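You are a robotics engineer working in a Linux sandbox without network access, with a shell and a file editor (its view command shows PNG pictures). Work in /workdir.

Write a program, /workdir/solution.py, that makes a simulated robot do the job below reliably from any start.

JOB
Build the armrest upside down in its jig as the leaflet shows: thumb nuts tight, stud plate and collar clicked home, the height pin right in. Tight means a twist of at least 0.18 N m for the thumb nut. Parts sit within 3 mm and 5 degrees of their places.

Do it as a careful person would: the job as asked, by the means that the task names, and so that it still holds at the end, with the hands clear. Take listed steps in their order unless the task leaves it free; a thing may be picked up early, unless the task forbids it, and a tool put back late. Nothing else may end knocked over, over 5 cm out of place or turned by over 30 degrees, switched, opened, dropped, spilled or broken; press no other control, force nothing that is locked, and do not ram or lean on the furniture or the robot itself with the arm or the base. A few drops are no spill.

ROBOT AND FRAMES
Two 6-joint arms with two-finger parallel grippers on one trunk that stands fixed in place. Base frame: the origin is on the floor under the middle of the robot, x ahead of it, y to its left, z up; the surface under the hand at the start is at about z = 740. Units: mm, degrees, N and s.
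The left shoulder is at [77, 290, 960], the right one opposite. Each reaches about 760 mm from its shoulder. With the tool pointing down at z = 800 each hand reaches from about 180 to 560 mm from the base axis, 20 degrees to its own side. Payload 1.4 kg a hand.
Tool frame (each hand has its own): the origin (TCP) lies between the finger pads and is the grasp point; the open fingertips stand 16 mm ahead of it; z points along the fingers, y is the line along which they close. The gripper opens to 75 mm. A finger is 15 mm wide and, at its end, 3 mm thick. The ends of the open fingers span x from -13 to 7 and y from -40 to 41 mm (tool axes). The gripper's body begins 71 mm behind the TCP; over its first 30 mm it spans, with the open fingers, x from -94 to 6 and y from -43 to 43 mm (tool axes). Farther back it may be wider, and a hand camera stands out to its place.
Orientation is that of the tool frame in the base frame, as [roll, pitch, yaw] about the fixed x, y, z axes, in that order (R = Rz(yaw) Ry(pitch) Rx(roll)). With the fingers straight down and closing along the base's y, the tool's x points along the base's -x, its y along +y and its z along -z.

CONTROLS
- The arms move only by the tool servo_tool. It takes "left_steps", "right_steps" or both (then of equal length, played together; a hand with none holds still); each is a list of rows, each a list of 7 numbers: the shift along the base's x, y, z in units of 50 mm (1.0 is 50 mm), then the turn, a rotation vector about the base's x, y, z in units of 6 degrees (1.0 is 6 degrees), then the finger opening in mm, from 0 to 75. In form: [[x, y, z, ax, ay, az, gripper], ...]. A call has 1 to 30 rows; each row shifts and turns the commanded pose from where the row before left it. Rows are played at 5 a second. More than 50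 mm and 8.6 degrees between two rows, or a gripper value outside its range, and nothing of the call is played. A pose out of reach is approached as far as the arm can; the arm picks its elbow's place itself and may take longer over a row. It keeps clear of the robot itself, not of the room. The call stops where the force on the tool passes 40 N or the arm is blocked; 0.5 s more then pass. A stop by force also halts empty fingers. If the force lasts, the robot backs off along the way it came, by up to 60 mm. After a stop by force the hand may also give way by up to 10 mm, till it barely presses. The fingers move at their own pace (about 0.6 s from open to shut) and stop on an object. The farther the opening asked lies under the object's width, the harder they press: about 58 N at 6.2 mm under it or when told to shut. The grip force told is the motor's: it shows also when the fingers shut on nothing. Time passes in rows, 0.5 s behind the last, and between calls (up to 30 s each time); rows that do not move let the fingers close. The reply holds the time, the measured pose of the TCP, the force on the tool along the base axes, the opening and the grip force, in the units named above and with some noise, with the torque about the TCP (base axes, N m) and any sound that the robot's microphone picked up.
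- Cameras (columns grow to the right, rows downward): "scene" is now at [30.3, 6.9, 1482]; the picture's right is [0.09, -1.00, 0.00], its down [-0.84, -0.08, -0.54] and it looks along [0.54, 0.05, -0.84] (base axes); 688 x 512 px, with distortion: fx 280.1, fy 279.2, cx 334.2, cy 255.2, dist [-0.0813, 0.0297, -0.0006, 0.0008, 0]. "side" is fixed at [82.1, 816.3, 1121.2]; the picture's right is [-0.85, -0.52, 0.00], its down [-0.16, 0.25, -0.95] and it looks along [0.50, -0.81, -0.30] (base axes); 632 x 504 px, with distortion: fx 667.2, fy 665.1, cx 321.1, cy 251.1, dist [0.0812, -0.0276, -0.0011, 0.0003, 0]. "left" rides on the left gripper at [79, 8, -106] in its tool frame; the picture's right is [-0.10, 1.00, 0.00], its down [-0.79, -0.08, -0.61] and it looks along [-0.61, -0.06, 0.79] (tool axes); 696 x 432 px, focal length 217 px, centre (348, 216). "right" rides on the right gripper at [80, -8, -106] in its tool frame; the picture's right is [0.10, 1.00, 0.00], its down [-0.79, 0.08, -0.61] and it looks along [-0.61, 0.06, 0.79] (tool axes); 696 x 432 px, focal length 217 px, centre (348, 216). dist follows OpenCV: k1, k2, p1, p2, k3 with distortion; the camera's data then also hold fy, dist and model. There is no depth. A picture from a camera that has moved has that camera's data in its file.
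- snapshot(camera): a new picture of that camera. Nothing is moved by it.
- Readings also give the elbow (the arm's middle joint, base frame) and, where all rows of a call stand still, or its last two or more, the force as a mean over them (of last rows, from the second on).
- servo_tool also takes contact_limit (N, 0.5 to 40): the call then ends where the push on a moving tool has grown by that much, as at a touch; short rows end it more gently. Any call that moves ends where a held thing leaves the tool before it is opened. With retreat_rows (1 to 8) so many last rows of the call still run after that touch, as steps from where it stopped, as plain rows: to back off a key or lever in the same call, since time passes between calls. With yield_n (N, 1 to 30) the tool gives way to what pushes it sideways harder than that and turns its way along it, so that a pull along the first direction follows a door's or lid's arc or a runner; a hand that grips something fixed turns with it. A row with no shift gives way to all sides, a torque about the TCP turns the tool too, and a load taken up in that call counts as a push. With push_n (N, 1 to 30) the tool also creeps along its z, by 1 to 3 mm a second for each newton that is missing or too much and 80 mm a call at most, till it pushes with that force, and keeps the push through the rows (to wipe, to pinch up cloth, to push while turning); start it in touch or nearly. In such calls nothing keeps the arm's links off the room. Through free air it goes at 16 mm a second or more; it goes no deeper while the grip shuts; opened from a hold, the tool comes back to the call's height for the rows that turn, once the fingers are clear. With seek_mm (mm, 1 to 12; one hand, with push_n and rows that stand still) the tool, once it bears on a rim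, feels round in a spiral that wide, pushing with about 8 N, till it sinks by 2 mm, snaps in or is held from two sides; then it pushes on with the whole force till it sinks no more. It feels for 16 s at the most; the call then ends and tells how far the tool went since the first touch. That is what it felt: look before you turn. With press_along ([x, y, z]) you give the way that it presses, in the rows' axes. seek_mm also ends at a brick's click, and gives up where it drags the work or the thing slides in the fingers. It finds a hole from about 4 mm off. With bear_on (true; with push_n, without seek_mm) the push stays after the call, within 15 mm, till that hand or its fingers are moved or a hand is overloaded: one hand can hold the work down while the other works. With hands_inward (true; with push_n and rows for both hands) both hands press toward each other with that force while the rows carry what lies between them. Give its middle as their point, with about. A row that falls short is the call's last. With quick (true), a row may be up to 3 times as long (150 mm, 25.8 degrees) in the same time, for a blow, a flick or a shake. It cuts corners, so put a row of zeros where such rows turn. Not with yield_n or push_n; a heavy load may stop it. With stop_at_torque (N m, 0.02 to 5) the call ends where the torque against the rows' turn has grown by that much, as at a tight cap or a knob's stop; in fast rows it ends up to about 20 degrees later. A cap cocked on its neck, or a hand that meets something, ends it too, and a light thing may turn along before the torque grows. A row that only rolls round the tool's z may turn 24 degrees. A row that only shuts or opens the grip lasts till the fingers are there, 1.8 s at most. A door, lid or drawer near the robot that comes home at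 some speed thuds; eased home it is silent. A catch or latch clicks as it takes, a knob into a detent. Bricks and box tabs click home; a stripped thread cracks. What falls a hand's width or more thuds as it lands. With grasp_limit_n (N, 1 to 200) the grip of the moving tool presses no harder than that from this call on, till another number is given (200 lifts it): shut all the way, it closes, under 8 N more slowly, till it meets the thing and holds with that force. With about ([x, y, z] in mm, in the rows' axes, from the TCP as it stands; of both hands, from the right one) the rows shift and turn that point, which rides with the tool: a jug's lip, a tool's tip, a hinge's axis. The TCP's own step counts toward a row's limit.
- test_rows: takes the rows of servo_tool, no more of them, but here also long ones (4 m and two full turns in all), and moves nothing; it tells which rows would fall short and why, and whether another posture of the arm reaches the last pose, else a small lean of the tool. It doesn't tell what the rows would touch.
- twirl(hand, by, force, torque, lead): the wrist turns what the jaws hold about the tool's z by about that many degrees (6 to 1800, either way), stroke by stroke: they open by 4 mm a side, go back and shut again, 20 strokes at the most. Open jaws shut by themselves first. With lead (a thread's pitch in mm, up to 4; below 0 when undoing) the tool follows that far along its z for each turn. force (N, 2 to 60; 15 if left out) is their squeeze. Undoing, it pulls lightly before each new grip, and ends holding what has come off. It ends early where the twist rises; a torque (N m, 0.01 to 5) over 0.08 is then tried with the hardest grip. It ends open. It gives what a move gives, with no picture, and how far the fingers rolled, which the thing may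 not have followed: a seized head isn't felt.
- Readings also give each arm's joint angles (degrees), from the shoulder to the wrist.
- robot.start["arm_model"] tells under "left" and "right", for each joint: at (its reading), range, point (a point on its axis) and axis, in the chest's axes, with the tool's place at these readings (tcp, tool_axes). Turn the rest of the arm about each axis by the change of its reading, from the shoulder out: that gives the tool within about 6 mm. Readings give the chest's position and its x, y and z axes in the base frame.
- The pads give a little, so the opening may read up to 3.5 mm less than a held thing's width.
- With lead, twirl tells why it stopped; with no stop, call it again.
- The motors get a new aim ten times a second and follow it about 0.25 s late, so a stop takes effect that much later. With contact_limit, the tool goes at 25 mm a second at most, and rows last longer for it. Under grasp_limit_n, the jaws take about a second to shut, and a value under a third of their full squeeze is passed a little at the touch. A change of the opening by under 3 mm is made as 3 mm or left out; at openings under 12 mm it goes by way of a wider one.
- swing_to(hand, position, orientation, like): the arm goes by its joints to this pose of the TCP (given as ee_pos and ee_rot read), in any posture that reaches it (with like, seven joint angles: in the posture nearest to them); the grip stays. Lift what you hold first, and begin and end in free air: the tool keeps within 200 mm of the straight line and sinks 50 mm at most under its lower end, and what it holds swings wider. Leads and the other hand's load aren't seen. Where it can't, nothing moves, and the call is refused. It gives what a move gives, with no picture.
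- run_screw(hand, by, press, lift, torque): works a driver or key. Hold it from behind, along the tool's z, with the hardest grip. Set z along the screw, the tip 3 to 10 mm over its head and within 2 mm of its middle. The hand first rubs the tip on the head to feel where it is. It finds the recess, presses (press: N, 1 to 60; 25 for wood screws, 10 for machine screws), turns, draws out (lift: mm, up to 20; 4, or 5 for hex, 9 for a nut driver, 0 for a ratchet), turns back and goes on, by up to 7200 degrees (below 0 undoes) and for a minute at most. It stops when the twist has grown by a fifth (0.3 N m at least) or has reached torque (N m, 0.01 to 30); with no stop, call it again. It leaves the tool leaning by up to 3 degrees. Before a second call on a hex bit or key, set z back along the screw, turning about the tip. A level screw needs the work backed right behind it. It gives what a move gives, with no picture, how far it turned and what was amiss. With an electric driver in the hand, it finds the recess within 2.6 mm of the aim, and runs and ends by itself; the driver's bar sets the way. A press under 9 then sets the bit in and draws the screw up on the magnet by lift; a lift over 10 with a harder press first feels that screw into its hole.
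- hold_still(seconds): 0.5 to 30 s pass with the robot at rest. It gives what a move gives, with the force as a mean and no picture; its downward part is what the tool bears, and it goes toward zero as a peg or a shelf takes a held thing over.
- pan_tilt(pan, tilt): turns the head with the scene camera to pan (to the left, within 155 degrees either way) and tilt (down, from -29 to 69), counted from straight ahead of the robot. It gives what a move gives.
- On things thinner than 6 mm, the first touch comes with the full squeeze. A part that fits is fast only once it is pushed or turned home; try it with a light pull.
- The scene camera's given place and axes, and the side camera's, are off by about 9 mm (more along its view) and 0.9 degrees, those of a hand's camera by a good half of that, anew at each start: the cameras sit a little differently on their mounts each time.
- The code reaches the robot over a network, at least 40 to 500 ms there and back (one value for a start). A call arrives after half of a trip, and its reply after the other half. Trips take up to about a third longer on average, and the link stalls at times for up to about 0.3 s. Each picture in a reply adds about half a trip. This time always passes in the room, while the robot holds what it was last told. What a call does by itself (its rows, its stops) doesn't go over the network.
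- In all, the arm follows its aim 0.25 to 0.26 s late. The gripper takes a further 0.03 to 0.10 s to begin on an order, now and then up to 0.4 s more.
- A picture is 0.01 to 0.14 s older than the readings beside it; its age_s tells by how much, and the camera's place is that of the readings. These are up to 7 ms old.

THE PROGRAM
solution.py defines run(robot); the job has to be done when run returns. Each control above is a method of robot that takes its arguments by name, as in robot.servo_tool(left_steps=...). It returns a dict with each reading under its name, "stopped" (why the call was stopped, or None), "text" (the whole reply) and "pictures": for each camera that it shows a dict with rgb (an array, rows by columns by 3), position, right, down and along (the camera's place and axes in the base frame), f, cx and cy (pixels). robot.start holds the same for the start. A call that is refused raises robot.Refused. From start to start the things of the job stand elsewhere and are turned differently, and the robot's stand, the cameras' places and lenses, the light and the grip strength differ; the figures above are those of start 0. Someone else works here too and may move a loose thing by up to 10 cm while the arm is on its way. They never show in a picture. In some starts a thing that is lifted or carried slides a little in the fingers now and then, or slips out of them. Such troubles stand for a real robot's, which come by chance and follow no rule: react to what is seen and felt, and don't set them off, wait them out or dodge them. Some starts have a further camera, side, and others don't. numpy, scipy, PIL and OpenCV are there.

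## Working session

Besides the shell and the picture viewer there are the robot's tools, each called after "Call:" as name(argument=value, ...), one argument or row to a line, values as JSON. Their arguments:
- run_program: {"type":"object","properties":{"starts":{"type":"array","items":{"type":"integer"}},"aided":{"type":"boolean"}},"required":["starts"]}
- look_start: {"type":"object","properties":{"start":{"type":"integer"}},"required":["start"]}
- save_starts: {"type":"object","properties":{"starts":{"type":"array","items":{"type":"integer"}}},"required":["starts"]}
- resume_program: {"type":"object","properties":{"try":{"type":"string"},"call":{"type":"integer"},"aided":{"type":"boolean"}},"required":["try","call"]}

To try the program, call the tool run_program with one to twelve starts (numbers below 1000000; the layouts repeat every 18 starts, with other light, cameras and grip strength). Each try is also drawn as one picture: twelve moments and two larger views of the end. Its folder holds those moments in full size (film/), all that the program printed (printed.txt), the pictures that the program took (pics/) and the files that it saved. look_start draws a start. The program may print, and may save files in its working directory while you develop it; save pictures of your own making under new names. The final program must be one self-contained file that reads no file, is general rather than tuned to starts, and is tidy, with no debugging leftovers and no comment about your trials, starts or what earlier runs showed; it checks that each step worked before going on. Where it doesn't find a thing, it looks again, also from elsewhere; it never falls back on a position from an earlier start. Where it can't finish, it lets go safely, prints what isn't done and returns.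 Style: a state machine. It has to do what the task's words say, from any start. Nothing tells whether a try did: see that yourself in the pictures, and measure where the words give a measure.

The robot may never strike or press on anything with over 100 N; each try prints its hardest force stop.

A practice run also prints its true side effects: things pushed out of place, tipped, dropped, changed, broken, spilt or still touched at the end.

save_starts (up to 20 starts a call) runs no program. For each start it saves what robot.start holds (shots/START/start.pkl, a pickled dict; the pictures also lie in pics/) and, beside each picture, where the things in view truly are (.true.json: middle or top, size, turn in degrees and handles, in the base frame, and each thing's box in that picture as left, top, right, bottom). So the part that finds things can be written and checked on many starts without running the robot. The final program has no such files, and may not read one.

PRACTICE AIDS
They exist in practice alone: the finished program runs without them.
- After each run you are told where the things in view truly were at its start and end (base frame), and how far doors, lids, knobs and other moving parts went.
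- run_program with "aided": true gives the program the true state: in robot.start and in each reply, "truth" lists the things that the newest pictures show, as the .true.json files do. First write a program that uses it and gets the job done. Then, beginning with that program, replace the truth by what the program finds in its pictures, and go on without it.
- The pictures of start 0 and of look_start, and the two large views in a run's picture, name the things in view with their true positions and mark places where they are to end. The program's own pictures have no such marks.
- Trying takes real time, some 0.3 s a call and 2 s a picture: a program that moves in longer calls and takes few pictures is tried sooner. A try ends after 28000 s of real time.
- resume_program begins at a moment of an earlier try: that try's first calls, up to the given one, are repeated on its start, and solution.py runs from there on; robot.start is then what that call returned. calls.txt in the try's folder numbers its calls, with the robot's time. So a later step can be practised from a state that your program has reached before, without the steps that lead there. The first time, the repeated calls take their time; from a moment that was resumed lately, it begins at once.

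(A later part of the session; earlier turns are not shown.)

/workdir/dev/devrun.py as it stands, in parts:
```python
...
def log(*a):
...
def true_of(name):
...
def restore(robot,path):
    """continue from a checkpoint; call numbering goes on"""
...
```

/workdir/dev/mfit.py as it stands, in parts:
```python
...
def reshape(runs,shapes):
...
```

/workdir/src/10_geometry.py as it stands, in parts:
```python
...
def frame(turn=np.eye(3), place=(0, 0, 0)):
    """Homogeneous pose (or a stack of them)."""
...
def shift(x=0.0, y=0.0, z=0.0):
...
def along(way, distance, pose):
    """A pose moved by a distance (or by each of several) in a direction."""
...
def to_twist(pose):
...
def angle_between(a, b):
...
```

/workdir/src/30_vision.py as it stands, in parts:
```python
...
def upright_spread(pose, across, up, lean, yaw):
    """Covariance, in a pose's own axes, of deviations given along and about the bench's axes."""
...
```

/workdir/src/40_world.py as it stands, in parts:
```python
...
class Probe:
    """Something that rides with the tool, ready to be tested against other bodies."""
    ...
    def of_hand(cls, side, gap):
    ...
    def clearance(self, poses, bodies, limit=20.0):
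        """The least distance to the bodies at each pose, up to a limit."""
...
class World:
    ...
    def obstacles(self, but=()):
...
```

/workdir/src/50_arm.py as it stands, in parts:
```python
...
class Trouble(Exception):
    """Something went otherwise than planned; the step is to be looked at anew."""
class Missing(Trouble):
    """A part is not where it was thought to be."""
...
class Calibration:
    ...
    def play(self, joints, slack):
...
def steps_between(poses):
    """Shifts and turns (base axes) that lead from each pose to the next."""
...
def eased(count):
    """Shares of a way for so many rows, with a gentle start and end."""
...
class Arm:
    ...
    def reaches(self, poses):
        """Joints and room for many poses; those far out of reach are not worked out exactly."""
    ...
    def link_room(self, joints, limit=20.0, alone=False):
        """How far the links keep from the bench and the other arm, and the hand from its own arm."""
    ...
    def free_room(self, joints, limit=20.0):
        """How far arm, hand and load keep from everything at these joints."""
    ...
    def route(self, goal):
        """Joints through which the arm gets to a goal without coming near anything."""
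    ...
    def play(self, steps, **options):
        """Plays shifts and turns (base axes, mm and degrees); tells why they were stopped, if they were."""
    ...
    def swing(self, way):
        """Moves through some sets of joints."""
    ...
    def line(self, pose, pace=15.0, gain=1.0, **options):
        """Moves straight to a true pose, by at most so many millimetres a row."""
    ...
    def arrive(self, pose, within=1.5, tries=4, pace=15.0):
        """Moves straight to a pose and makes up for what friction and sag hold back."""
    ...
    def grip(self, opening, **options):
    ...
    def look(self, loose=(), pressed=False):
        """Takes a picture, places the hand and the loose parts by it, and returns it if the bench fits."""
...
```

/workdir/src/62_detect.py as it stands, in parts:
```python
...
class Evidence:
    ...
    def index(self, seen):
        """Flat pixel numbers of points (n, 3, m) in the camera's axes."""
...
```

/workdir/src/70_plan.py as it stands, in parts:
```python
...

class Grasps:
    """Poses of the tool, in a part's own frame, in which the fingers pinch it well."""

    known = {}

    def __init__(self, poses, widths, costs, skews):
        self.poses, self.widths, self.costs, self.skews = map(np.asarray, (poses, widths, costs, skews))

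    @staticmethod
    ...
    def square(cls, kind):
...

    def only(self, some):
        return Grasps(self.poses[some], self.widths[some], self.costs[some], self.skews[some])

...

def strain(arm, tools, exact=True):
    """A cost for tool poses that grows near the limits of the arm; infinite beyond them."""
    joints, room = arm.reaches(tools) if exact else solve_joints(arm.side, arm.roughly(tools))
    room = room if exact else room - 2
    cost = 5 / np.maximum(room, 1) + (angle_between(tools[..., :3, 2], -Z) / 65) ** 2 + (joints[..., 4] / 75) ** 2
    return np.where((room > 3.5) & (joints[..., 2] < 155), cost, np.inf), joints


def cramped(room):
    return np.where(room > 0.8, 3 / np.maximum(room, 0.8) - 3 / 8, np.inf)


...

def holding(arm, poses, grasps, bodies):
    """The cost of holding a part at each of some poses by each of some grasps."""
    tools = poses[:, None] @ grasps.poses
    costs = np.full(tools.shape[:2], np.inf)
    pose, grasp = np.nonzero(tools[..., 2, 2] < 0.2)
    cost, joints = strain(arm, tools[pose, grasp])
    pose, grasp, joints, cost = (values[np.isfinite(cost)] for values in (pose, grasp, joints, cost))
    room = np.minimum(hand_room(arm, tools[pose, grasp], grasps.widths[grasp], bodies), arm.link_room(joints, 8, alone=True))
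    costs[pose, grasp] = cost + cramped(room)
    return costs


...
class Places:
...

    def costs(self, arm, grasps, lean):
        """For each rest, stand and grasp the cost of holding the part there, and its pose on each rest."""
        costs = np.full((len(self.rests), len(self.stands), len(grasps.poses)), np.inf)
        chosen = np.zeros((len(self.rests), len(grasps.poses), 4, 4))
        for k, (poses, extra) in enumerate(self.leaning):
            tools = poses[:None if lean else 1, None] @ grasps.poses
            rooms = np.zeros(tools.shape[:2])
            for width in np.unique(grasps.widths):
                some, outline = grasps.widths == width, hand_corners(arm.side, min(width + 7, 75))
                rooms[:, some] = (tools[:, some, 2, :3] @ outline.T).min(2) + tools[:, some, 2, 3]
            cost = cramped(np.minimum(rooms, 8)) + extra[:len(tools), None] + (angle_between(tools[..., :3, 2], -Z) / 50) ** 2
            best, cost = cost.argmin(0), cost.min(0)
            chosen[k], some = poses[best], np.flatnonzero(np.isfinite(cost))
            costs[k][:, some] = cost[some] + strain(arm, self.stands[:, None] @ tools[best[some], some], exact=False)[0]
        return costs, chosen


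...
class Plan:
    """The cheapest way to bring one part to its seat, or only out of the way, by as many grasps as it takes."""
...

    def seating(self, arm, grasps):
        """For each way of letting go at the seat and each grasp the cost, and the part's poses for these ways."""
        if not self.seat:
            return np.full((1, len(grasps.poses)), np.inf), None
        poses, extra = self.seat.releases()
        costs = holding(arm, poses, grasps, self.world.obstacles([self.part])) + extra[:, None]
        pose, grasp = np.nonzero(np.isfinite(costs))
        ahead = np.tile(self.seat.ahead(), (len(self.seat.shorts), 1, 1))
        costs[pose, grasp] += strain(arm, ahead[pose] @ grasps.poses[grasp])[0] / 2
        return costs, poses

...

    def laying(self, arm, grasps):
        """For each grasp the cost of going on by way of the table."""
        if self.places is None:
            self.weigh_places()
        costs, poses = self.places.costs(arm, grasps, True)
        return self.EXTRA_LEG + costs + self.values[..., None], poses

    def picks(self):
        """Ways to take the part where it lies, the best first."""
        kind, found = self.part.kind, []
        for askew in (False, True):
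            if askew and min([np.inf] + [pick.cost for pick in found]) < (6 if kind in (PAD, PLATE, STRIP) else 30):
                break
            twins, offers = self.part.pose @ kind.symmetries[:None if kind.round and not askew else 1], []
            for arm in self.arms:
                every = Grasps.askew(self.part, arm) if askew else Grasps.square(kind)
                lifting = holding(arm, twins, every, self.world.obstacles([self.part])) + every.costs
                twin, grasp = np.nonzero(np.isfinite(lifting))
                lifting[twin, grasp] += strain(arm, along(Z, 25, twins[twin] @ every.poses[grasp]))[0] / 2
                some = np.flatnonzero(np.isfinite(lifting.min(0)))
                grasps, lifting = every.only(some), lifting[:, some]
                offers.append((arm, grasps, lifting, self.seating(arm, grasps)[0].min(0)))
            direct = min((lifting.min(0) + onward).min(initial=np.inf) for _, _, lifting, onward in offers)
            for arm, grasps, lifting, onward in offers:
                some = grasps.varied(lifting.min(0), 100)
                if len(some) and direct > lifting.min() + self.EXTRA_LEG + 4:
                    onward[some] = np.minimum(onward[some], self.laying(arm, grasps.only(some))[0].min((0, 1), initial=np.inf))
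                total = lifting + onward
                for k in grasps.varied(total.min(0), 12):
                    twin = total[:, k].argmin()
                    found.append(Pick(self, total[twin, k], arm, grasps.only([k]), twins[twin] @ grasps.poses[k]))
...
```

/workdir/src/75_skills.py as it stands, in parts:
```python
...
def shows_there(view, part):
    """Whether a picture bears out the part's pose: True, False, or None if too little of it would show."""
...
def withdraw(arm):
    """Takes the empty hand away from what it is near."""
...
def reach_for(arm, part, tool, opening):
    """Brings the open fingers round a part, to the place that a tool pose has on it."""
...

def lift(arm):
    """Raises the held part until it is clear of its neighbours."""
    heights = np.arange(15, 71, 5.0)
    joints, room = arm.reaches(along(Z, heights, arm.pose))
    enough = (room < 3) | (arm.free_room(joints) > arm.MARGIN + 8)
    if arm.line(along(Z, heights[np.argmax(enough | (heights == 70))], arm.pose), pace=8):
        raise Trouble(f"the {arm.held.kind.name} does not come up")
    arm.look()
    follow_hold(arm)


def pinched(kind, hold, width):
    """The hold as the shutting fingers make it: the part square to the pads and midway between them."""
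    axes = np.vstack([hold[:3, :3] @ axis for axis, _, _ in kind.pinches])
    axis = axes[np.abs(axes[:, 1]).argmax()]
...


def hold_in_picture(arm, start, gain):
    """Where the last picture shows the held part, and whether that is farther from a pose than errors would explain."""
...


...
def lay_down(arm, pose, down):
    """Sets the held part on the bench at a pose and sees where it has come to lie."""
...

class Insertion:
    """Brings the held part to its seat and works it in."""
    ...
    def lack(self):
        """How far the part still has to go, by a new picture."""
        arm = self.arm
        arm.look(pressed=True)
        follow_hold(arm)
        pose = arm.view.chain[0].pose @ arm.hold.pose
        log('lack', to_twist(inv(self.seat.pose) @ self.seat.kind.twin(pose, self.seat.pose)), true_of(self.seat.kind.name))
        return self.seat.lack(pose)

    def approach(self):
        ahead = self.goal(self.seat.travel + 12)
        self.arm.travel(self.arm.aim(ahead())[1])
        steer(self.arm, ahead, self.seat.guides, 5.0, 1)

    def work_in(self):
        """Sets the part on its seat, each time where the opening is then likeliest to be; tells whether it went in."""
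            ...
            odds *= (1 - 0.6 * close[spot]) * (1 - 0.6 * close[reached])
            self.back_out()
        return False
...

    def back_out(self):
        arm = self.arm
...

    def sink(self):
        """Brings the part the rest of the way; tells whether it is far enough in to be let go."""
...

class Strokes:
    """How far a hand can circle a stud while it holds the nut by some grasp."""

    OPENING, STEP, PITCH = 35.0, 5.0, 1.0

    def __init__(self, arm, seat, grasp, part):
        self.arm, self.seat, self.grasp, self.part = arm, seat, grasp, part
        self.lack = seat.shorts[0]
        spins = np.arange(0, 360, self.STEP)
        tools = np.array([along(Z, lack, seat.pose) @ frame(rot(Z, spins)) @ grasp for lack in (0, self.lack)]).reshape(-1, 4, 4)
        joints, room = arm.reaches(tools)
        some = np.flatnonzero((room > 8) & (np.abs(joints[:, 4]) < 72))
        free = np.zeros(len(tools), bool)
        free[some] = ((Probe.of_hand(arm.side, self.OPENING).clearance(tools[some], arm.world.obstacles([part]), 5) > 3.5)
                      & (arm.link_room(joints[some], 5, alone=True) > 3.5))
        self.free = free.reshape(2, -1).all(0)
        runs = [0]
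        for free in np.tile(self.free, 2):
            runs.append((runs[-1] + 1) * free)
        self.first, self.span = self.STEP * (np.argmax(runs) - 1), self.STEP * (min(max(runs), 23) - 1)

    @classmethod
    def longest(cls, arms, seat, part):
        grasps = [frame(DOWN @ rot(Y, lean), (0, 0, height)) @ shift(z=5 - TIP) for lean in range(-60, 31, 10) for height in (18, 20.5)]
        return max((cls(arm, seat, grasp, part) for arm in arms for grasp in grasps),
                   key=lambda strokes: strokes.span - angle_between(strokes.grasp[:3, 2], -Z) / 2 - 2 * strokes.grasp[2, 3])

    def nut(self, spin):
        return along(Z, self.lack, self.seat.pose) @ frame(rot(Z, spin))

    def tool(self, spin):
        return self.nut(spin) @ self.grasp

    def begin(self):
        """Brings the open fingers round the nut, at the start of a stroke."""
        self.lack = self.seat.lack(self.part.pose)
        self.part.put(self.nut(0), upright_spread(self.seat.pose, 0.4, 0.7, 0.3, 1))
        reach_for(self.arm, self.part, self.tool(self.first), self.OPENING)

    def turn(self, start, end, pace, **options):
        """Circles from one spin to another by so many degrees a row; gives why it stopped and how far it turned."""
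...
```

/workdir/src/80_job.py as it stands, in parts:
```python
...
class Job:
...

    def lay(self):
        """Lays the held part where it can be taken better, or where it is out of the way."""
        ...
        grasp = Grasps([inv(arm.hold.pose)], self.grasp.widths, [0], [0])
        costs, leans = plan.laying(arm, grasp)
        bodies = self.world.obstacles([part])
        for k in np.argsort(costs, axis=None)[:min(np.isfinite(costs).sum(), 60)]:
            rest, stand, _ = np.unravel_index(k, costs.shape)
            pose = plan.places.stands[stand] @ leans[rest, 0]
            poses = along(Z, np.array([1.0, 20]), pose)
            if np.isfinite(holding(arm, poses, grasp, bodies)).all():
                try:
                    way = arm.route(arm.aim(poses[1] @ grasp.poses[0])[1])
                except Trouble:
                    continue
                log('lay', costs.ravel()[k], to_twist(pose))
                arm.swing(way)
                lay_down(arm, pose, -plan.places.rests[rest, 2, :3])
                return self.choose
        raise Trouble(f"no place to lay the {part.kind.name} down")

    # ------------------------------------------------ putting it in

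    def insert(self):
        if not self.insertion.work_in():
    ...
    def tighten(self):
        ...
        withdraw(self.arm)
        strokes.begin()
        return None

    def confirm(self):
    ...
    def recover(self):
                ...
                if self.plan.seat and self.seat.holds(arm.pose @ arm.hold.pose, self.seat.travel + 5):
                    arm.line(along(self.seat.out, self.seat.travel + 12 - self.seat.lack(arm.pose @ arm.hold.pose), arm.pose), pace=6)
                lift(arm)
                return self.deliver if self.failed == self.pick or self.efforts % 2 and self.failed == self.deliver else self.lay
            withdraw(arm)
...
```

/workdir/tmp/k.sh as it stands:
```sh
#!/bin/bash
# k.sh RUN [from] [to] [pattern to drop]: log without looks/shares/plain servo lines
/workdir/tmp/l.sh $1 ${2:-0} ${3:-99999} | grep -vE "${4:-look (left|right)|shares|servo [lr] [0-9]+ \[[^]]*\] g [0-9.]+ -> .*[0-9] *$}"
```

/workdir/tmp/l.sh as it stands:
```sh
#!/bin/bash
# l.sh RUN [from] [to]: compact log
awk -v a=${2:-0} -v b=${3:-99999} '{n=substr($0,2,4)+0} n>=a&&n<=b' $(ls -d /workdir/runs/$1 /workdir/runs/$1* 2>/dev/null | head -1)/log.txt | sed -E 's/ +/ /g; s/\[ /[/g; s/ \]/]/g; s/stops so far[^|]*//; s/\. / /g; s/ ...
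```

```bash
cd /workdir; python - <<'EOF'
p='src/75_skills.py'; s=open(p).read()
a=s.index("class Strokes:")
s=s[:a]+'''class Strokes:
    """Turns a nut on its stud by circling it with the hand, as far at a time as there is room."""

    OPENING, STEP, PITCH = 35.0, 5.0, 1.0
    TIGHT, AMPLE = 0.24, 0.38  # N m; both lie above what is asked, because the motors tell the torque only roughly

    def __init__(self, arm, seat, grasp, part):
        self.arm, self.seat, self.grasp, self.part = arm, seat, grasp, part
        self.lack = seat.shorts[0]
        spins = np.arange(0, 360, self.STEP)
        tools = np.array([along(Z, lack, seat.pose) @ frame(rot(Z, spins)) @ grasp for lack in (0, self.lack)]).reshape(-1, 4, 4)
        joints, room = arm.reaches(tools)
        some = np.flatnonzero((room > 8) & (np.abs(joints[:, 4]) < 72))
        free = np.zeros(len(tools), bool)
        free[some] = ((Probe.of_hand(arm.side, self.OPENING).clearance(tools[some], arm.world.obstacles([part]), 5) > 3.5)
                      & (arm.link_room(joints[some], 5, alone=True) > 3.5))
        self.free = free.reshape(2, -1).all(0)
        runs = [0]
        for free in np.tile(self.free, 2):
            runs.append((runs[-1] + 1) * free)
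        self.first, self.span = self.STEP * (np.argmax(runs) - 1), self.STEP * (min(max(runs), 23) - 1)

    @classmethod
    def longest(cls, arms, seat, part):
        grasps = [frame(DOWN @ rot(Y, lean), (0, 0, height)) @ shift(z=5 - TIP) for lean in range(-60, 31, 10) for height in (18, 20.5)]
        return max((cls(arm, seat, grasp, part) for arm in arms for grasp in grasps),
                   key=lambda strokes: strokes.span - angle_between(strokes.grasp[:3, 2], -Z) / 2 - 2 * strokes.grasp[2, 3])

    def nut(self, spin):
        return along(Z, self.lack, self.seat.pose) @ frame(rot(Z, spin))

    def tool(self, spin):
        return self.nut(spin) @ self.grasp

    def turn(self, start, end, pace, still=0, **options):
        """Circles from one spin to another by so many degrees a row; tells why it was stopped, if it was."""
        spins = start + (end - start) * eased(int(abs(end - start) / pace) + 2)
        return self.arm.play(np.vstack([steps_between(self.arm.aim(self.tool(spins))[0]), np.zeros((still, 6))]), **options)

    def twist(self):
        """The torque about the stud that the last reading tells."""
        arm = self.arm
        lever = (arm.read - inv(arm.world.base) @ self.nut(0))[:3, 3] / 1000
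        return arm.reply[arm.side + "_torque"][2] + np.cross(lever, arm.reply[arm.side + "_contact_force"])[2]

    def begin_thread(self, turn):
        """Gives the nut its first turn, so that it stays on the stud."""
        spin = np.degrees(np.arctan2(turn[1, 0], turn[0, 0]))
        ahead = self.free[(round(spin / self.STEP) - np.arange(1, 13)) % len(self.free)]
        self.turn(spin, spin - self.STEP * max(np.argmin(np.r_[ahead, False]), 1), 5, push_n=4, press_along=[0, 0, -1], stop_at_torque=0.4)

    def measure(self):
        """Sees how far the nut still stands over its place."""
        self.part.put(self.nut(0), upright_spread(self.seat.pose, 0.4, 0.7, 0.3, 1))
        view = self.arm.look([self.part] + self.seat.guides)
        if view and shows_there(view, self.part) is False:
            raise Missing(self.part)
        self.lack = self.seat.lack(self.part.pose)
        log('nut at', round(self.lack, 2), self.arm.pose[:3, 3] - self.tool(self.first)[:3, 3], true_of('thumb nut'))

    def stroke(self, idle=(0,), shut=True, enough=np.inf):
        """One stroke, in as many pieces as idle twists are given, and back; gives the twist beyond them after each piece."""
        arm, twists = self.arm, []
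        start, options = arm.pose, {"push_n": 3, "press_along": [0, 0, -1], "stop_at_torque": 0.9} if shut else {}
        if shut:
            arm.grip(0)
            if not 20 < arm.gap < 29:
                arm.grip(self.OPENING)
                raise Missing(self.part)
        spins = np.linspace(self.first, self.first - self.span, len(idle) + 1)
        for spin, end, friction in zip(spins, spins[1:], idle):
            stopped = self.turn(spin, end, 8, still=5, **options)
            twists.append(1.0 if stopped and "torque" in stopped else self.twist() - friction)
            if stopped or len(twists) > 1 and np.mean(twists[-2:]) > enough:
                break
        turned = -to_twist(arm.pose @ inv(start))[5]
        log('stroke', stopped, turned, np.array(twists))
        arm.grip(self.OPENING)
        self.lack -= shut * turned / 360 * self.PITCH
        arm.line(self.tool(self.first - turned))
        self.turn(self.first - turned, self.first, 8)
        arm.arrive(self.tool(self.first), 1.2, 2)
        self.measure()
        arm.arrive(self.tool(self.first), 1.5, 2)
        return twists

    def tighten(self):
        """Runs the nut down, then turns it on bit by bit until it takes an ample twist."""
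        self.lack = self.seat.lack(self.part.pose)
        self.part.put(self.nut(0), upright_spread(self.seat.pose, 0.4, 0.7, 0.3, 1))
        reach_for(self.arm, self.part, self.tool(self.first), self.OPENING)
        for _ in range(int((self.lack / self.PITCH + 2) * 360 / self.span)):
            if self.lack < 0.9 or self.stroke()[0] > self.TIGHT and self.lack < 2:
                break
        if self.lack > 2:
            raise Trouble("the thumb nut does not run down")
        idle, twists = self.stroke(np.zeros(int(self.span / 30) + 2), shut=False), [0]
        for _ in range(int(1000 / self.span)):
            twists += self.stroke(np.clip(idle, 0, None), enough=self.AMPLE)
            if np.mean(twists[-2:]) > self.AMPLE:
                break
        if np.mean(twists[-2:]) < self.TIGHT:
            raise Trouble("the thumb nut does not come tight")
        return np.mean(twists[-2:])
'''
s=s.replace('''def lift(arm):
    """Raises the held part until it is clear of its neighbours."""
    heights = np.arange(15, 71, 5.0)
    joints, room = arm.reaches(along(Z, heights, arm.pose))
    enough = (room < 3) | (arm.free_room(joints) > arm.MARGIN + 8)
    if arm.line(along(Z, heights[np.argmax(enough | (heights == 70))], arm.pose), pace=8):
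        raise Trouble(f"the {arm.held.kind.name} does not come up")
''','''def lift(arm):
    """Raises the held part until it is clear of its neighbours."""
    heights, offers = np.arange(5, 71, 5.0), []
    for way in (Z, Z - 0.3 * X, Z - 0.7 * X):
        poses = along(way, heights, arm.pose)
        joints, room = arm.reaches(poses)
        free = arm.free_room(joints)
        count = min(np.argmin(np.r_[(room > 0) & (free > min(free[0], 0) - 1.5), False]),
                    np.argmax(np.r_[(free > arm.MARGIN + 8) & (heights > 12), True]) + 1)
        offers += [(min(free[count - 1], arm.MARGIN + 4) + 6 * way[0], poses[count - 1])] if count else []
    if offers and arm.line(max(offers, key=lambda offer: offer[0])[1], pace=8):
        raise Trouble(f"the {arm.held.kind.name} does not come up")
''')
open(p,'w').write(s)

p='src/80_job.py'; s=open(p).read()
s=s.replace("""        strokes.begin()
        return None
""","""        print(f"the thumb nut takes a twist of {strokes.tighten():.2f} N m")
        seat.loose = False
        withdraw(self.arm)
        return self.confirm
""")
a=s.index("        arm = self.arm\n        for grasp in (Grasps([inv(arm.hold.pose)]"); b=s.index("    def lay(self):")
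s=s[:a]+'''        arm = self.arm
        costs, poses = self.plan.seating(arm, Grasps([inv(arm.hold.pose)], self.grasp.widths, [0], [0]), grace=3)
        if not np.isfinite(costs.min()):
            return self.lay
        release = poses[costs.argmin()]
        if arm.held.kind is NUT:
            strokes = Strokes(arm, self.seat, inv(arm.hold.pose), arm.held)
            release = strokes.nut(strokes.first) if strokes.span > 0 else release
        self.insertion = Insertion(arm, self.seat, release)
        self.insertion.approach()
        return self.insert

'''+s[b:]
a=s.index('        costs, leans = plan.laying(arm, grasp)'); b=s.index('    # ------------------------------------------------ putting it in')
s=s[:a]+'''        bodies = self.world.obstacles([part])
        for goal in (plan, Plan(self.world, self.arms, part, keep_off=plan.keep_off)):
            costs, leans = goal.laying(arm, grasp, grace=3)
            for k in np.argsort(costs, axis=None)[:min(np.isfinite(costs).sum(), 60)]:
                rest, stand, _ = np.unravel_index(k, costs.shape)
                pose = goal.places.stands[stand] @ leans[rest, 0]
                poses = along(Z, np.array([1.0, 20]), pose)
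                if np.isfinite(holding(arm, poses, grasp, bodies, grace=3)).all():
                    try:
                        way = arm.route(arm.aim(poses[1] @ grasp.poses[0])[1])
                    except Trouble:
                        continue
                    log('lay', costs.ravel()[k], to_twist(pose))
                    arm.swing(way)
                    lay_down(arm, pose, -goal.places.rests[rest, 2, :3])
                    return self.choose
        raise Trouble(f"no place to lay the {part.kind.name} down")

'''+s[b:]
s=s.replace("""                    arm.line(along(self.seat.out, self.seat.travel + 12 - self.seat.lack(arm.pose @ arm.hold.pose), arm.pose), pace=6)
                lift(arm)
""","""                    back_out(arm, self.seat)
                if arm.free_room(arm.joints[None])[0] < arm.MARGIN:
                    lift(arm)
""")
open(p,'w').write(s)

p='src/75_skills.py'; s=open(p).read()
a=s.index("    def back_out(self):"); b=s.index("    def sink(self):")
s=s[:a]+s[b:]
s=s.replace("self.back_out()","back_out(arm, seat)")
s=s.replace("class Insertion:",'''def back_out(arm, seat):
    """Draws the held part off its seat."""
    arm.line(along(seat.out, seat.travel + 10 - seat.lack(arm.pose @ arm.hold.pose), arm.pose), pace=5)


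class Insertion:''')
open(p,'w').write(s)

p='src/70_plan.py'; s=open(p).read()
s=s.replace('''def strain(arm, tools, exact=True):
    """A cost for tool poses that grows near the limits of the arm; infinite beyond them."""''','''def strain(arm, tools, exact=True, grace=0):
    """A cost for tool poses that grows near the limits of the arm; infinite beyond them, less some grace."""''')
s=s.replace("np.where((room > 3.5) & (joints[..., 2] < 155), cost, np.inf)","np.where((room > 3.5 - grace) & (joints[..., 2] < 155 + grace), cost, np.inf)")
s=s.replace('''def cramped(room):
    return np.where(room > 0.8, 3 / np.maximum(room, 0.8) - 3 / 8, np.inf)''','''def cramped(room, grace=0):
    return np.where(room > 0.8 - grace / 1.5, 3 / np.maximum(room, 0.8) - 3 / 8 + 2 * np.maximum(0.8 - room, 0), np.inf)''')
s=s.replace("def holding(arm, poses, grasps, bodies):","def holding(arm, poses, grasps, bodies, grace=0):")
s=s.replace("cost, joints = strain(arm, tools[pose, grasp])","cost, joints = strain(arm, tools[pose, grasp], grace=grace)")
s=s.replace("costs[pose, grasp] = cost + cramped(room)","costs[pose, grasp] = cost + cramped(room, grace)")
s=s.replace("def costs(self, arm, grasps, lean):","def costs(self, arm, grasps, lean, grace=0):")
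s=s.replace("cost = cramped(np.minimum(rooms, 8)) +","cost = cramped(np.minimum(rooms, 8), grace) +")
s=s.replace("tools[best[some], some], exact=False)[0]","tools[best[some], some], False, grace)[0]")
s=s.replace("def seating(self, arm, grasps):","def seating(self, arm, grasps, grace=0):")
s=s.replace("self.world.obstacles([self.part])) + extra[:, None]","self.world.obstacles([self.part]), grace) + extra[:, None]")
s=s.replace("strain(arm, ahead[pose] @ grasps.poses[grasp])[0] / 2","strain(arm, ahead[pose] @ grasps.poses[grasp], grace=grace)[0] / 2")
s=s.replace("def laying(self, arm, grasps):","def laying(self, arm, grasps, grace=0):").replace("costs, poses = self.places.costs(arm, grasps, True)","costs, poses = self.places.costs(arm, grasps, True, grace)")
s=s.replace('''    def only(self, some):''','''    def squared(self, kind):
        """The same grasps as they are once the shutting fingers have set the part square."""
        poses = [inv(pinched(kind, inv(pose), width)) if skew else pose for pose, width, skew in zip(self.poses, self.widths, self.skews)]
        return Grasps(np.reshape(poses, (-1, 4, 4)), self.widths, self.costs, self.skews)

    def only(self, some):''')
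s=s.replace("""                offers.append((arm, grasps, lifting, self.seating(arm, grasps)[0].min(0)))""","""                offers.append((arm, grasps, lifting, self.seating(arm, grasps.squared(kind))[0].min(0)))""")
s=s.replace("self.laying(arm, grasps.only(some))","self.laying(arm, grasps.only(some).squared(kind))")
t=open('src/75_skills.py').read()
a=t.index("def pinched("); b=t.index("def hold_in_picture(")
s=s.replace("class Grasps:",t[a:b]+"class Grasps:")
open('src/75_skills.py','w').write(t[:a]+t[b:])
open(p,'w').write(s)
EOF
cat > solution.py <<'EOF'
import sys; sys.path.insert(0,'/workdir/dev')
from devrun import *
def run(robot):
    robot=begin(robot)
    job,state=restore(robot,'/workdir/runs/028_start1/cp/0523_*')
    job.run(job.tighten)
EOF
python -c "import sys; sys.path.insert(0,'/workdir/dev'); from devrun import *"
```

```text
(no output)
```

Call:
resume_program(
  try="028_start1",
  call=523,
  aided=true,
)

```text
start 1: the program crashed; ended at 2212 s after 813 calls; force stops 1, the hardest at 40 N; side effects: none; picture: runs/031_start1/film.png
truly, at the start (base frame, mm): arm pad middle [629.0, 59.0, 753.0], turned 93.0 degrees; glide strip middle [608.0, 325.0, 760.0], turned -91.0 degrees; arm column middle [533.0, 331.0, 796.0], turned -91.0 degrees; spacer middle [471.0, -146.0, 752.0], turned -44.0 degrees; slide liner middle [517.0, -199.0, 768.0], turned 23.0 degrees; spacer middle [518.0, -133.0, 752.0], turned -50.0 degrees; slide liner middle [616.0, -153.0, 768.0], turned -43.0 degrees; seat bracket middle [609.0, -336.0, 767.0], turned 115.0 degrees; height pin middle [593.0, -225.0, 770.0], turned -90.0 degrees; stud plate middle [417.0, 316.0, 767.0], turned -76.0 degrees; thumb nut middle [413.0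, -265.0, 760.0], turned -90.0 degrees; thumb nut middle [413.0, -325.0, 760.0], turned -90.0 degrees; column collar middle [491.0, -288.0, 759.0], turned 70.0 degrees
truly, at the end (base frame, mm): arm pad middle [512.0, 50.0, 783.0], turned 91.0 degrees; glide strip middle [539.0, 49.0, 789.0], turned 91.0 degrees; arm column middle [589.0, 50.0, 801.0], turned -89.0 degrees; spacer middle [551.0, 116.0, 793.0], turned -74.0 degrees; spacer middle [553.0, -15.0, 792.0], turned 92.0 degrees; slide liner middle [626.0, 37.0, 810.0], turned -89.0 degrees; seat bracket middle [624.0, 51.0, 770.0], turned -88.0 degrees; height pin middle [583.0, 50.0, 805.0], turned -11.0 degrees; stud plate middle [542.0, 50.0, 790.0], turned 91.0 degrees; thumb nut middle [567.0, 116.0, 797.0], turned -98.0 degrees; thumb nut middle [569.0, -16.0, 796.0], turned -118.0 degrees; column collar middle [639.0, 51.0, 813.0], turned 91.0 degrees; leaflet middle [810.0, 157.0, 873.0], turned -87.0 degrees
the thumb nut takes a twist of 0.43 N m
the thumb nut is in its place
the thumb nut takes a twist of 0.67 N m
the thumb nut is in its place
the slide liner is in its place
the slide liner does not find its seat
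the slide liner does not come up
the slide liner does not find its seat
the slide liner is in its place
the column collar is in its place
the seat bracket is in its place
the height pin does not find its seat
the height pin is not where it was
the height pin is not where it was
Traceback (most recent call last):
  File "solution.py", line 6, in run
    job.run(job.tighten)
    ~~~~~~~^^^^^^^^^^^^^
  File "/workdir/src/80_job.py", line 24, in run
    state = state()
  File "/workdir/src/80_job.py", line 82, in search
    finder.find(part, 6.5 if wide else 5.5, hints + [part.kind.levelled(trace) for trace in part.traces])
    ~~~~~~~~~~~^^^^^^^^^^^^^^^^^^^^^^^^^^^^^^^^^^^^^^^^^^^^^^^^^^^^^^^^^^^^^^^^^^^^^^^^^^^^^^^^^^^^^^^^^^
  File "/workdir/src/62_detect.py", line 241, in find
    poses, scores = evolve(np.concatenate([self.guesses(kind), np.reshape(hints, (-1, 4, 4))]), rate, shape, self.dice)
                    ~~~~~~^^^^^^^^^^^^^^^^^^^^^^^^^^^^^^^^^^^^^^^^^^^^^^^^^^^^^^^^^^^^^^^^^^^^^^^^^^^^^^^^^^^^^^^^^^^^^
  File "/workdir/src/62_detect.py", line 145, in evolve
    return poses[order], score[order]
                         ~~~~~^^^^^^^
TypeError: 'int' object is not subscriptable
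```

```bash
cd /workdir; W=175 tmp/k.sh 031_start1 523 1400 | grep -E "lack|TROUBLE|strokes|SLIP|confirm|STATE (pick|lay|push)|take|hold|heard|stopped|stroke None [0-9.]+ \[[^ ]+ " | sed -E 's/, \(\[413[^]]*\], -90.0, 0\)//' | cut -c1-175 | head -120
```

```text
[523 886 1] strokes left 265.0 105.0 [-8.43 0 25.07 0 130 0]
[538 910 3] stroke None 105.48245886084744 [0.06 0.01 0.05 0.03 -0.01]
[549 932 3] stroke None 102.46692723002609 [-0 0.16 0.23 0.35 0.5]
[555 940 4] == STATE confirm thumb nut
[556 940 4] confirm thumb nut 0.87 [0.19 -0.04 0.03 -0.09 0.23 -0] [([508.0, 115.0, 822.0], -124.0, 0)]
[556 940 4] == STATE pick thumb nut
[557 945 4] take thumb nut grasp [1.91 0 25.83 -0 -170 -0] skew 0
[572 962 6] hold [0.28 -0.35 1.36 -0.08 0.12 -0.01] bias [0.04 0.02 0.04 0.06 -0.04 0] False
[585 983 7] lack [-0.13 -0.86 5.61 0.19 -0.18 -0] [([508.0, 116.0, 822.0], -124.0, 1), ([508.0, -16.0, 828.0], -94.0, 1)]
[588 986 7] lack [0.07 -0.52 6.03 -0.11 -0.98 0] [([508.0, 116.0, 822.0], -124.0, 0), ([508.0, -17.0, 828.0], -98.0, 1)]
[591 992 8] == STATE confirm thumb nut
[592 992 8] confirm thumb nut 0.76 [0.3 -0.46 6.38 0.19 0.08 0] [([508.0, 116.0, 822.0], -124.0, 0), ([509.0, -16.0, 828.0], -98.0, 0)]
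[592 992 9] strokes right 380.0 110.0 [-9.53 0 23.5 0 120 0]
[764 1271 14] stroke None 109.72400386823183 [0.08 0.05 0.03 0.07 0.1]
[775 1291 14] stroke None 110.55243360504222 [-0.03 0.09 0.08 0.03 0.03]
[786 1311 15] stroke None 108.98222351717126 [0 0.13 0.26 0.31 0.34]
[796 1322 15] stroke stopped in row 4 (right hand): the torque grew by the amount asked; the commanded pose is now the measured one 15.24772190451937 [1]
[803 1329 15] == STATE confirm thumb nut
[804 1329 15] confirm thumb nut 0.79 [-0.26 -0.2 0.36 0.19 -0.33 0] [([508.0, 116.0, 822.0], -123.0, 0), ([509.0, -16.0, 822.0], -157.0, 0)]
[804 1329 17] == STATE pick slide liner
[804 1329 17] take slide liner grasp [5.57 0 40.07 0 130 0] skew 0
[815 1343 18] hold [-0.84 0.02 0.08 -0.27 -0.29 -0.22] bias [0.15 0 0.04 -0.13 0.15 -0.06] False
[825 1359 19] lack [2.38 -0.67 30.55 -0.65 -1.01 0.57] [([508.0, 67.0, 912.0], 92.0, 2), ([616.0, -153.0, 768.0], -43.0, 0)]
[831 1369 19] lack [-0.18 0.23 21.92 0.19 0.04 -0.21] [([508.0, 64.0, 903.0], 91.0, 0), ([616.0, -153.0, 768.0], -43.0, 0)]
[833 1374 20] lack [0.43 -0.32 4.9 0.05 -1.05 -0.03] [([508.0, 64.0, 886.0], 91.0, 1), ([616.0, -153.0, 768.0], -43.0, 0)]
[835 1377 20] lack [0.73 -0.32 4.45 0.2 -2.2 0.01] [([508.0, 64.0, 886.0], 91.0, 2), ([616.0, -153.0, 768.0], -43.0, 0)]
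[838 1383 20] == STATE confirm slide liner
[839 1383 20] confirm slide liner 0.78 [-0.34 -0.12 0.82 -0.03 -0.14 -0.11] [([508.0, 64.0, 882.0], 90.0, 0), ([616.0, -153.0, 768.0], -43.0, 0)]
[839 1383 21] == STATE pick slide liner
[839 1383 21] take slide liner grasp [14 -13.5 42.53 -110.4 110.4 29.58] skew 0
[852 1398 22] hold [-0.25 0.06 0.3 0.07 -0.36 0.17] bias [-0.01 0.09 -0.01 -0.05 0.04 0.01] False
[865 1419 24] lack [-3.09 6.22 40.07 3.65 1.09 0.03] [([514.0, 64.0, 883.0], 91.0, 3), ([518.0, 39.0, 922.0], -90.0, 3)]
[871 1429 24] lack [-4.2 6.32 40.33 3.3 0.77 -0.09] [([515.0, 65.0, 883.0], 91.0, 4), ([519.0, 40.0, 922.0], -90.0, 3)]
[877 1440 25] lack [-4.51 12.86 39.79 5.88 1.2 -0.64] [([523.0, 65.0, 884.0], 91.0, 7), ([528.0, 40.0, 922.0], -91.0, 5)]
[883 1450 26] lack [-3.48 4.56 40 1.35 0.72 -0.05] [([507.0, 64.0, 882.0], 91.0, 1), ([513.0, 39.0, 921.0], -90.0, 2)]
[889 1460 27] lack [-1.75 4.39 39.9 1.11 1.25 0.02] [([507.0, 63.0, 882.0], 90.0, 1), ([512.0, 37.0, 921.0], -89.0, 3)]
[895 1471 27] lack [-0.08 3.2 39.82 0.93 0.76 -0.87] [([507.0, 62.0, 882.0], 90.0, 1), ([511.0, 36.0, 921.0], -90.0, 3)]
[901 1481 28] lack [1.09 2.16 39.72 0.85 0.74 -0.38] [([507.0, 61.0, 882.0], 90.0, 0), ([510.0, 35.0, 921.0], -89.0, 3)]
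[907 1492 28] lack [1.64 1.24 39.73 -0.01 0.34 -0.22] [([507.0, 61.0, 882.0], 89.0, 0), ([509.0, 34.0, 921.0], -89.0, 2)]
[913 1502 29] lack [1.77 0.85 39.54 0.38 0.79 -0.23] [([507.0, 61.0, 882.0], 90.0, 0), ([509.0, 34.0, 921.0], -89.0, 3)]
[914 1504 29] TROUBLE the slide liner does not find its seat
[915 1506 29] servo r 4 [-6.58 1.67 19.82 -0.15 -0.31 0.1] g 0.0 -> [475.7 35.4 940.8] F [1.8 1.6 2.5] T [0.08 -0.05 -0.02] gap 26.8 59.6 | stopped in row 4 (right hand): the 
[915 1506 29] TROUBLE the slide liner does not come up
[917 1508 30] SLIP 1.3612009067741868
[917 1508 30] == STATE lay slide liner
[927 1521 31] == STATE pick slide liner
[928 1526 31] take slide liner grasp [13.5 0 42.53 0 150 0] skew 0
[941 1540 32] hold [0.84 0.07 1.09 -0 -0.02 0.28] bias [-0.24 -0.03 0.23 -0.1 0.38 0.01] False
[954 1563 34] lack [0.84 2.16 38.42 1.24 -1.14 0.73] [([508.0, 61.0, 882.0], 91.0, 1), ([509.0, 34.0, 922.0], -89.0, 1)]
[960 1573 34] lack [3.04 2.15 37.29 1.24 -2.05 0.27] [([507.0, 61.0, 885.0], 91.0, 12), ([509.0, 30.0, 922.0], -89.0, 1)]
[966 1583 35] lack [2.03 1.53 37.63 1 -1.22 0.19] [([507.0, 60.0, 882.0], 91.0, 1), ([509.0, 32.0, 922.0], -89.0, 2)]
[972 1594 35] lack [1.45 1.12 37.41 0.83 -0.6 0.13] [([507.0, 60.0, 882.0], 91.0, 3), ([508.0, 32.0, 921.0], -89.0, 2)]
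[978 1604 36] lack [0.98 0.66 37.18 0.63 -0.93 0.25] [([507.0, 61.0, 882.0], 90.0, 2), ([508.0, 32.0, 921.0], -89.0, 2)]
[984 1614 36] lack [0.99 0.22 37.41 0.8 -0.41 0.37] [([507.0, 61.0, 883.0], 90.0, 3), ([507.0, 33.0, 921.0], -89.0, 3)]
[990 1625 36] lack [1.15 0.02 36.49 0.44 -0.73 0.33] [([507.0, 62.0, 883.0], 90.0, 4), ([508.0, 33.0, 921.0], -89.0, 4)]
[996 1635 37] lack [0.11 0.38 36.26 0.36 -0.36 1.07] [([507.0, 63.0, 883.0], 90.0, 5), ([508.0, 34.0, 921.0], -89.0, 5)]
[1002 1646 37] lack [-0.96 0.03 36.45 0.75 -0.22 0.51] [([507.0, 64.0, 883.0], 90.0, 4), ([508.0, 35.0, 921.0], -90.0, 6)]
[1003 1647 37] TROUBLE the slide liner does not find its seat
[1006 1650 38] SLIP 2.0793406077879704
[1006 1650 38] == STATE lay slide liner
[1016 1665 39] == STATE pick slide liner
[1016 1665 39] take slide liner grasp [21.09 -0 43.83 -179.32 -0 -15.69] skew 0
[1029 1682 40] hold [1.54 0.36 0.63 0.13 0.35 -0.31] bias [0.38 0.03 -0.35 -0 -0.78 -0.05] False
[1033 1691 42] SLIP 0.9912224039374614
[1040 1703 42] lack [-0.21 0.06 25.9 0.13 0.06 0.02] [([507.0, 65.0, 882.0], 90.0, 0), ([508.0, 36.0, 910.0], -90.0, 1)]
[1042 1708 43] lack [-0.47 0.09 3.37 0.37 -0.35 0.09] [([507.0, 65.0, 882.0], 90.0, 0), ([507.0, 36.0, 887.0], -89.0, 1)]
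[1044 1711 43] lack [-0.38 0.04 3.03 0.53 -0.97 0.21] [([507.0, 65.0, 882.0], 90.0, 0), ([507.0, 36.0, 887.0], -89.0, 1)]
[1047 1716 43] == STATE confirm slide liner
[1048 1716 43] confirm slide liner 0.91 [0.04 -0.63 -0.11 0.25 -0.25 -0.1] [([508.0, 65.0, 882.0], 90.0, 0), ([507.0, 36.0, 882.0], -90.0, 0)]
[1048 1716 44] == STATE pick column collar
[1049 1721 44] take column collar grasp [-0 -7.07 23.43 -104.09 104.09 37.89] skew 0
[1060 1733 44] hold [-0.57 -0.36 0.22 -0.13 -0.15 -0.15] bias [0.03 -0.15 0.06 0.11 0.01 -0.01] False
[1069 1749 46] lack [-1.35 -0.51 9.24 0.43 0.38 -0.15] [([508.0, 49.0, 904.0], 90.0, 1)]
[1071 1753 46] lack [0.21 -0.9 1.75 -0.19 -0.12 0] [([508.0, 50.0, 896.0], 90.0, 0)]
[1072 1756 46] servo r 12 [0 0 0 0 0 0] g 0.0 {'push_n': 27.0} -> [503.6 54.5 909.5] F [-11.3 -3.1 26] T [-0.42 0.81 -0.26] gap 63.1 59.7 heard: snap | 
[1073 1756 46] lack [0.09 -1.55 0.75 -2.91 0.04 -0.07] [([509.0, 50.0, 895.0], 90.0, 1)]
[1076 1762 46] == STATE confirm column collar
[1077 1762 47] confirm column collar 0.78 [-0.15 -0.14 0.54 0.13 0.02 0.1] [([508.0, 50.0, 895.0], 90.0, 0)]
[1077 1762 49] == STATE pick seat bracket
[1077 1762 49] take seat bracket grasp [-9.53 35.5 130.95 80.93 46.72 46.72] skew 0.0
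[1092 1782 50] hold [0.9 -0.05 0.75 -0.26 0.18 -0.32] bias [-0.08 0.04 -0.02 0.04 0.14 -0.35] False
[1094 1785 50] == STATE lay seat bracket
[1110 1808 56] == STATE pick seat bracket
[1111 1814 56] take seat bracket grasp [-10.34 26.24 130.95 -77.6 54.34 -54.34] skew 0.0
[1130 1837 57] hold [-3.27 0.09 -8.99 -0.04 0.02 -0.11] bias [-0.01 0.04 -0.01 0.03 -0.02 0.22] False
[1140 1858 59] lack [-0.98 0.89 98.5 0.43 -0.04 -0.02] [([548.0, 51.0, 968.0], -90.0, 0)]
[1143 1868 59] lack [1.82 0.13 -0.02 -0.26 -1.09 -0.28] [([548.0, 50.0, 870.0], -90.0, 1)]
[1146 1873 59] == STATE confirm seat bracket
[1147 1873 59] confirm seat bracket 0.78 [1.75 0.37 0.02 -0.26 -0.38 -0.36] [([548.0, 49.0, 869.0], -90.0, 0)]
[1147 1873 60] == STATE pick height pin
[1148 1880 60] take height pin grasp [8.43 0 51.07 -0 -130 -0] skew 0.0
[1161 1894 61] hold [-1.5 -0.07 -0.01 -0.09 -0.35 -0.11] bias [0.04 0.1 0 0.13 -0.05 0] False
[1172 1914 64] SLIP 3.952912519633282
[1172 1914 64] lack [-7.29 1.49 28.39 2.37 8.42 -0] [([475.0, 50.0, 838.0], -89.0, 89)]
[1178 1926 65] lack [-4.67 2.26 33.21 0.51 1.19 0] [([469.0, 51.0, 837.0], -90.0, 97)]
[1184 1936 66] lack [-1.88 2.85 33.75 0.75 1.02 -0] [([469.0, 52.0, 840.0], -90.0, 97)]
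[1190 1947 66] lack [-5.21 0.69 33.02 0.8 1.2 0] [([470.0, 49.0, 837.0], -90.0, 97)]
[1196 1957 67] lack [-2.96 1.38 32.53 1.14 1.14 -0] [([471.0, 50.0, 839.0], -90.0, 96)]
[1202 1968 67] lack [-3.16 1.82 33.64 0.64 1.19 0] [([469.0, 51.0, 839.0], -90.0, 96)]
[1208 1978 68] lack [-4.48 0.17 33.44 0.89 0.86 0] [([470.0, 49.0, 837.0], -90.0, 97)]
[1214 1989 68] lack [-1.7 0.8 33.53 0.69 1.19 -0] [([469.0, 50.0, 840.0], -90.0, 96)]
[1220 2000 69] lack [-4.82 1.48 32.64 0.56 1.27 -0] [([470.0, 50.0, 837.0], -90.0, 96)]
[1221 2001 69] TROUBLE the height pin does not find its seat
[1223 2004 69] == STATE lay height pin
[1233 2020 73] TROUBLE the height pin is not where it was
[1248 2048 79] == STATE pick height pin
[1249 2056 79] take height pin grasp [-10.83 0 45.91 0 100 0] skew 0.0
[1264 2073 81] hold [0.86 -0.22 1.54 0 0.11 -0.02] bias [0.52 0.3 0.17 0.31 -0.47 -0] False
[1278 2100 84] lack [-0.36 0.69 32.33 0.82 -1.41 0] [([472.0, 51.0, 839.0], -89.0, 90)]
[1284 2110 84] lack [-0.18 0.35 32.22 0.84 0.05 -0] [([471.0, 50.0, 838.0], -87.0, 89)]
[1290 2121 85] lack [-0.32 1.13 32.93 1.19 -1.6 0] [([472.0, 51.0, 839.0], -88.0, 90)]
[1296 2131 86] lack [0.18 -0.72 30.78 0.69 -0.18 0] [([472.0, 49.0, 838.0], -89.0, 90)]
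[1298 2134 86] lack [-0.17 -0.44 5.68 -0.02 -0.23 0] [([497.0, 50.0, 838.0], -90.0, 90)]
[1300 2137 86] == STATE confirm height pin
[1301 2137 87] confirm height pin 0.92 [-0.31 -0.18 5.63 -0.19 -0.16 0] [([497.0, 50.0, 837.0], -90.0, 90)]
[1303 2147 90] confirm height pin 0.72 [-0.44 0.2 6.01 0.12 -0.07 -0] [([497.0, 50.0, 837.0], -90.0, 90)]
[1303 2147 90] == STATE push height pin
[1317 2173 92] == STATE confirm height pin
[1318 2173 93] confirm height pin 0.0 [-0.44 0.2 6.01 0.12 -0.07 -0] [([583.0, 50.0, 805.0], -11.0, 13)]
[1319 2173 93] confirm height pin 0.0 [-0.44 0.2 6.01 0.12 -0.07 -0] [([583.0, 50.0, 805.0], -11.0, 13)]
```

View /workdir/runs/031_start1/film.png

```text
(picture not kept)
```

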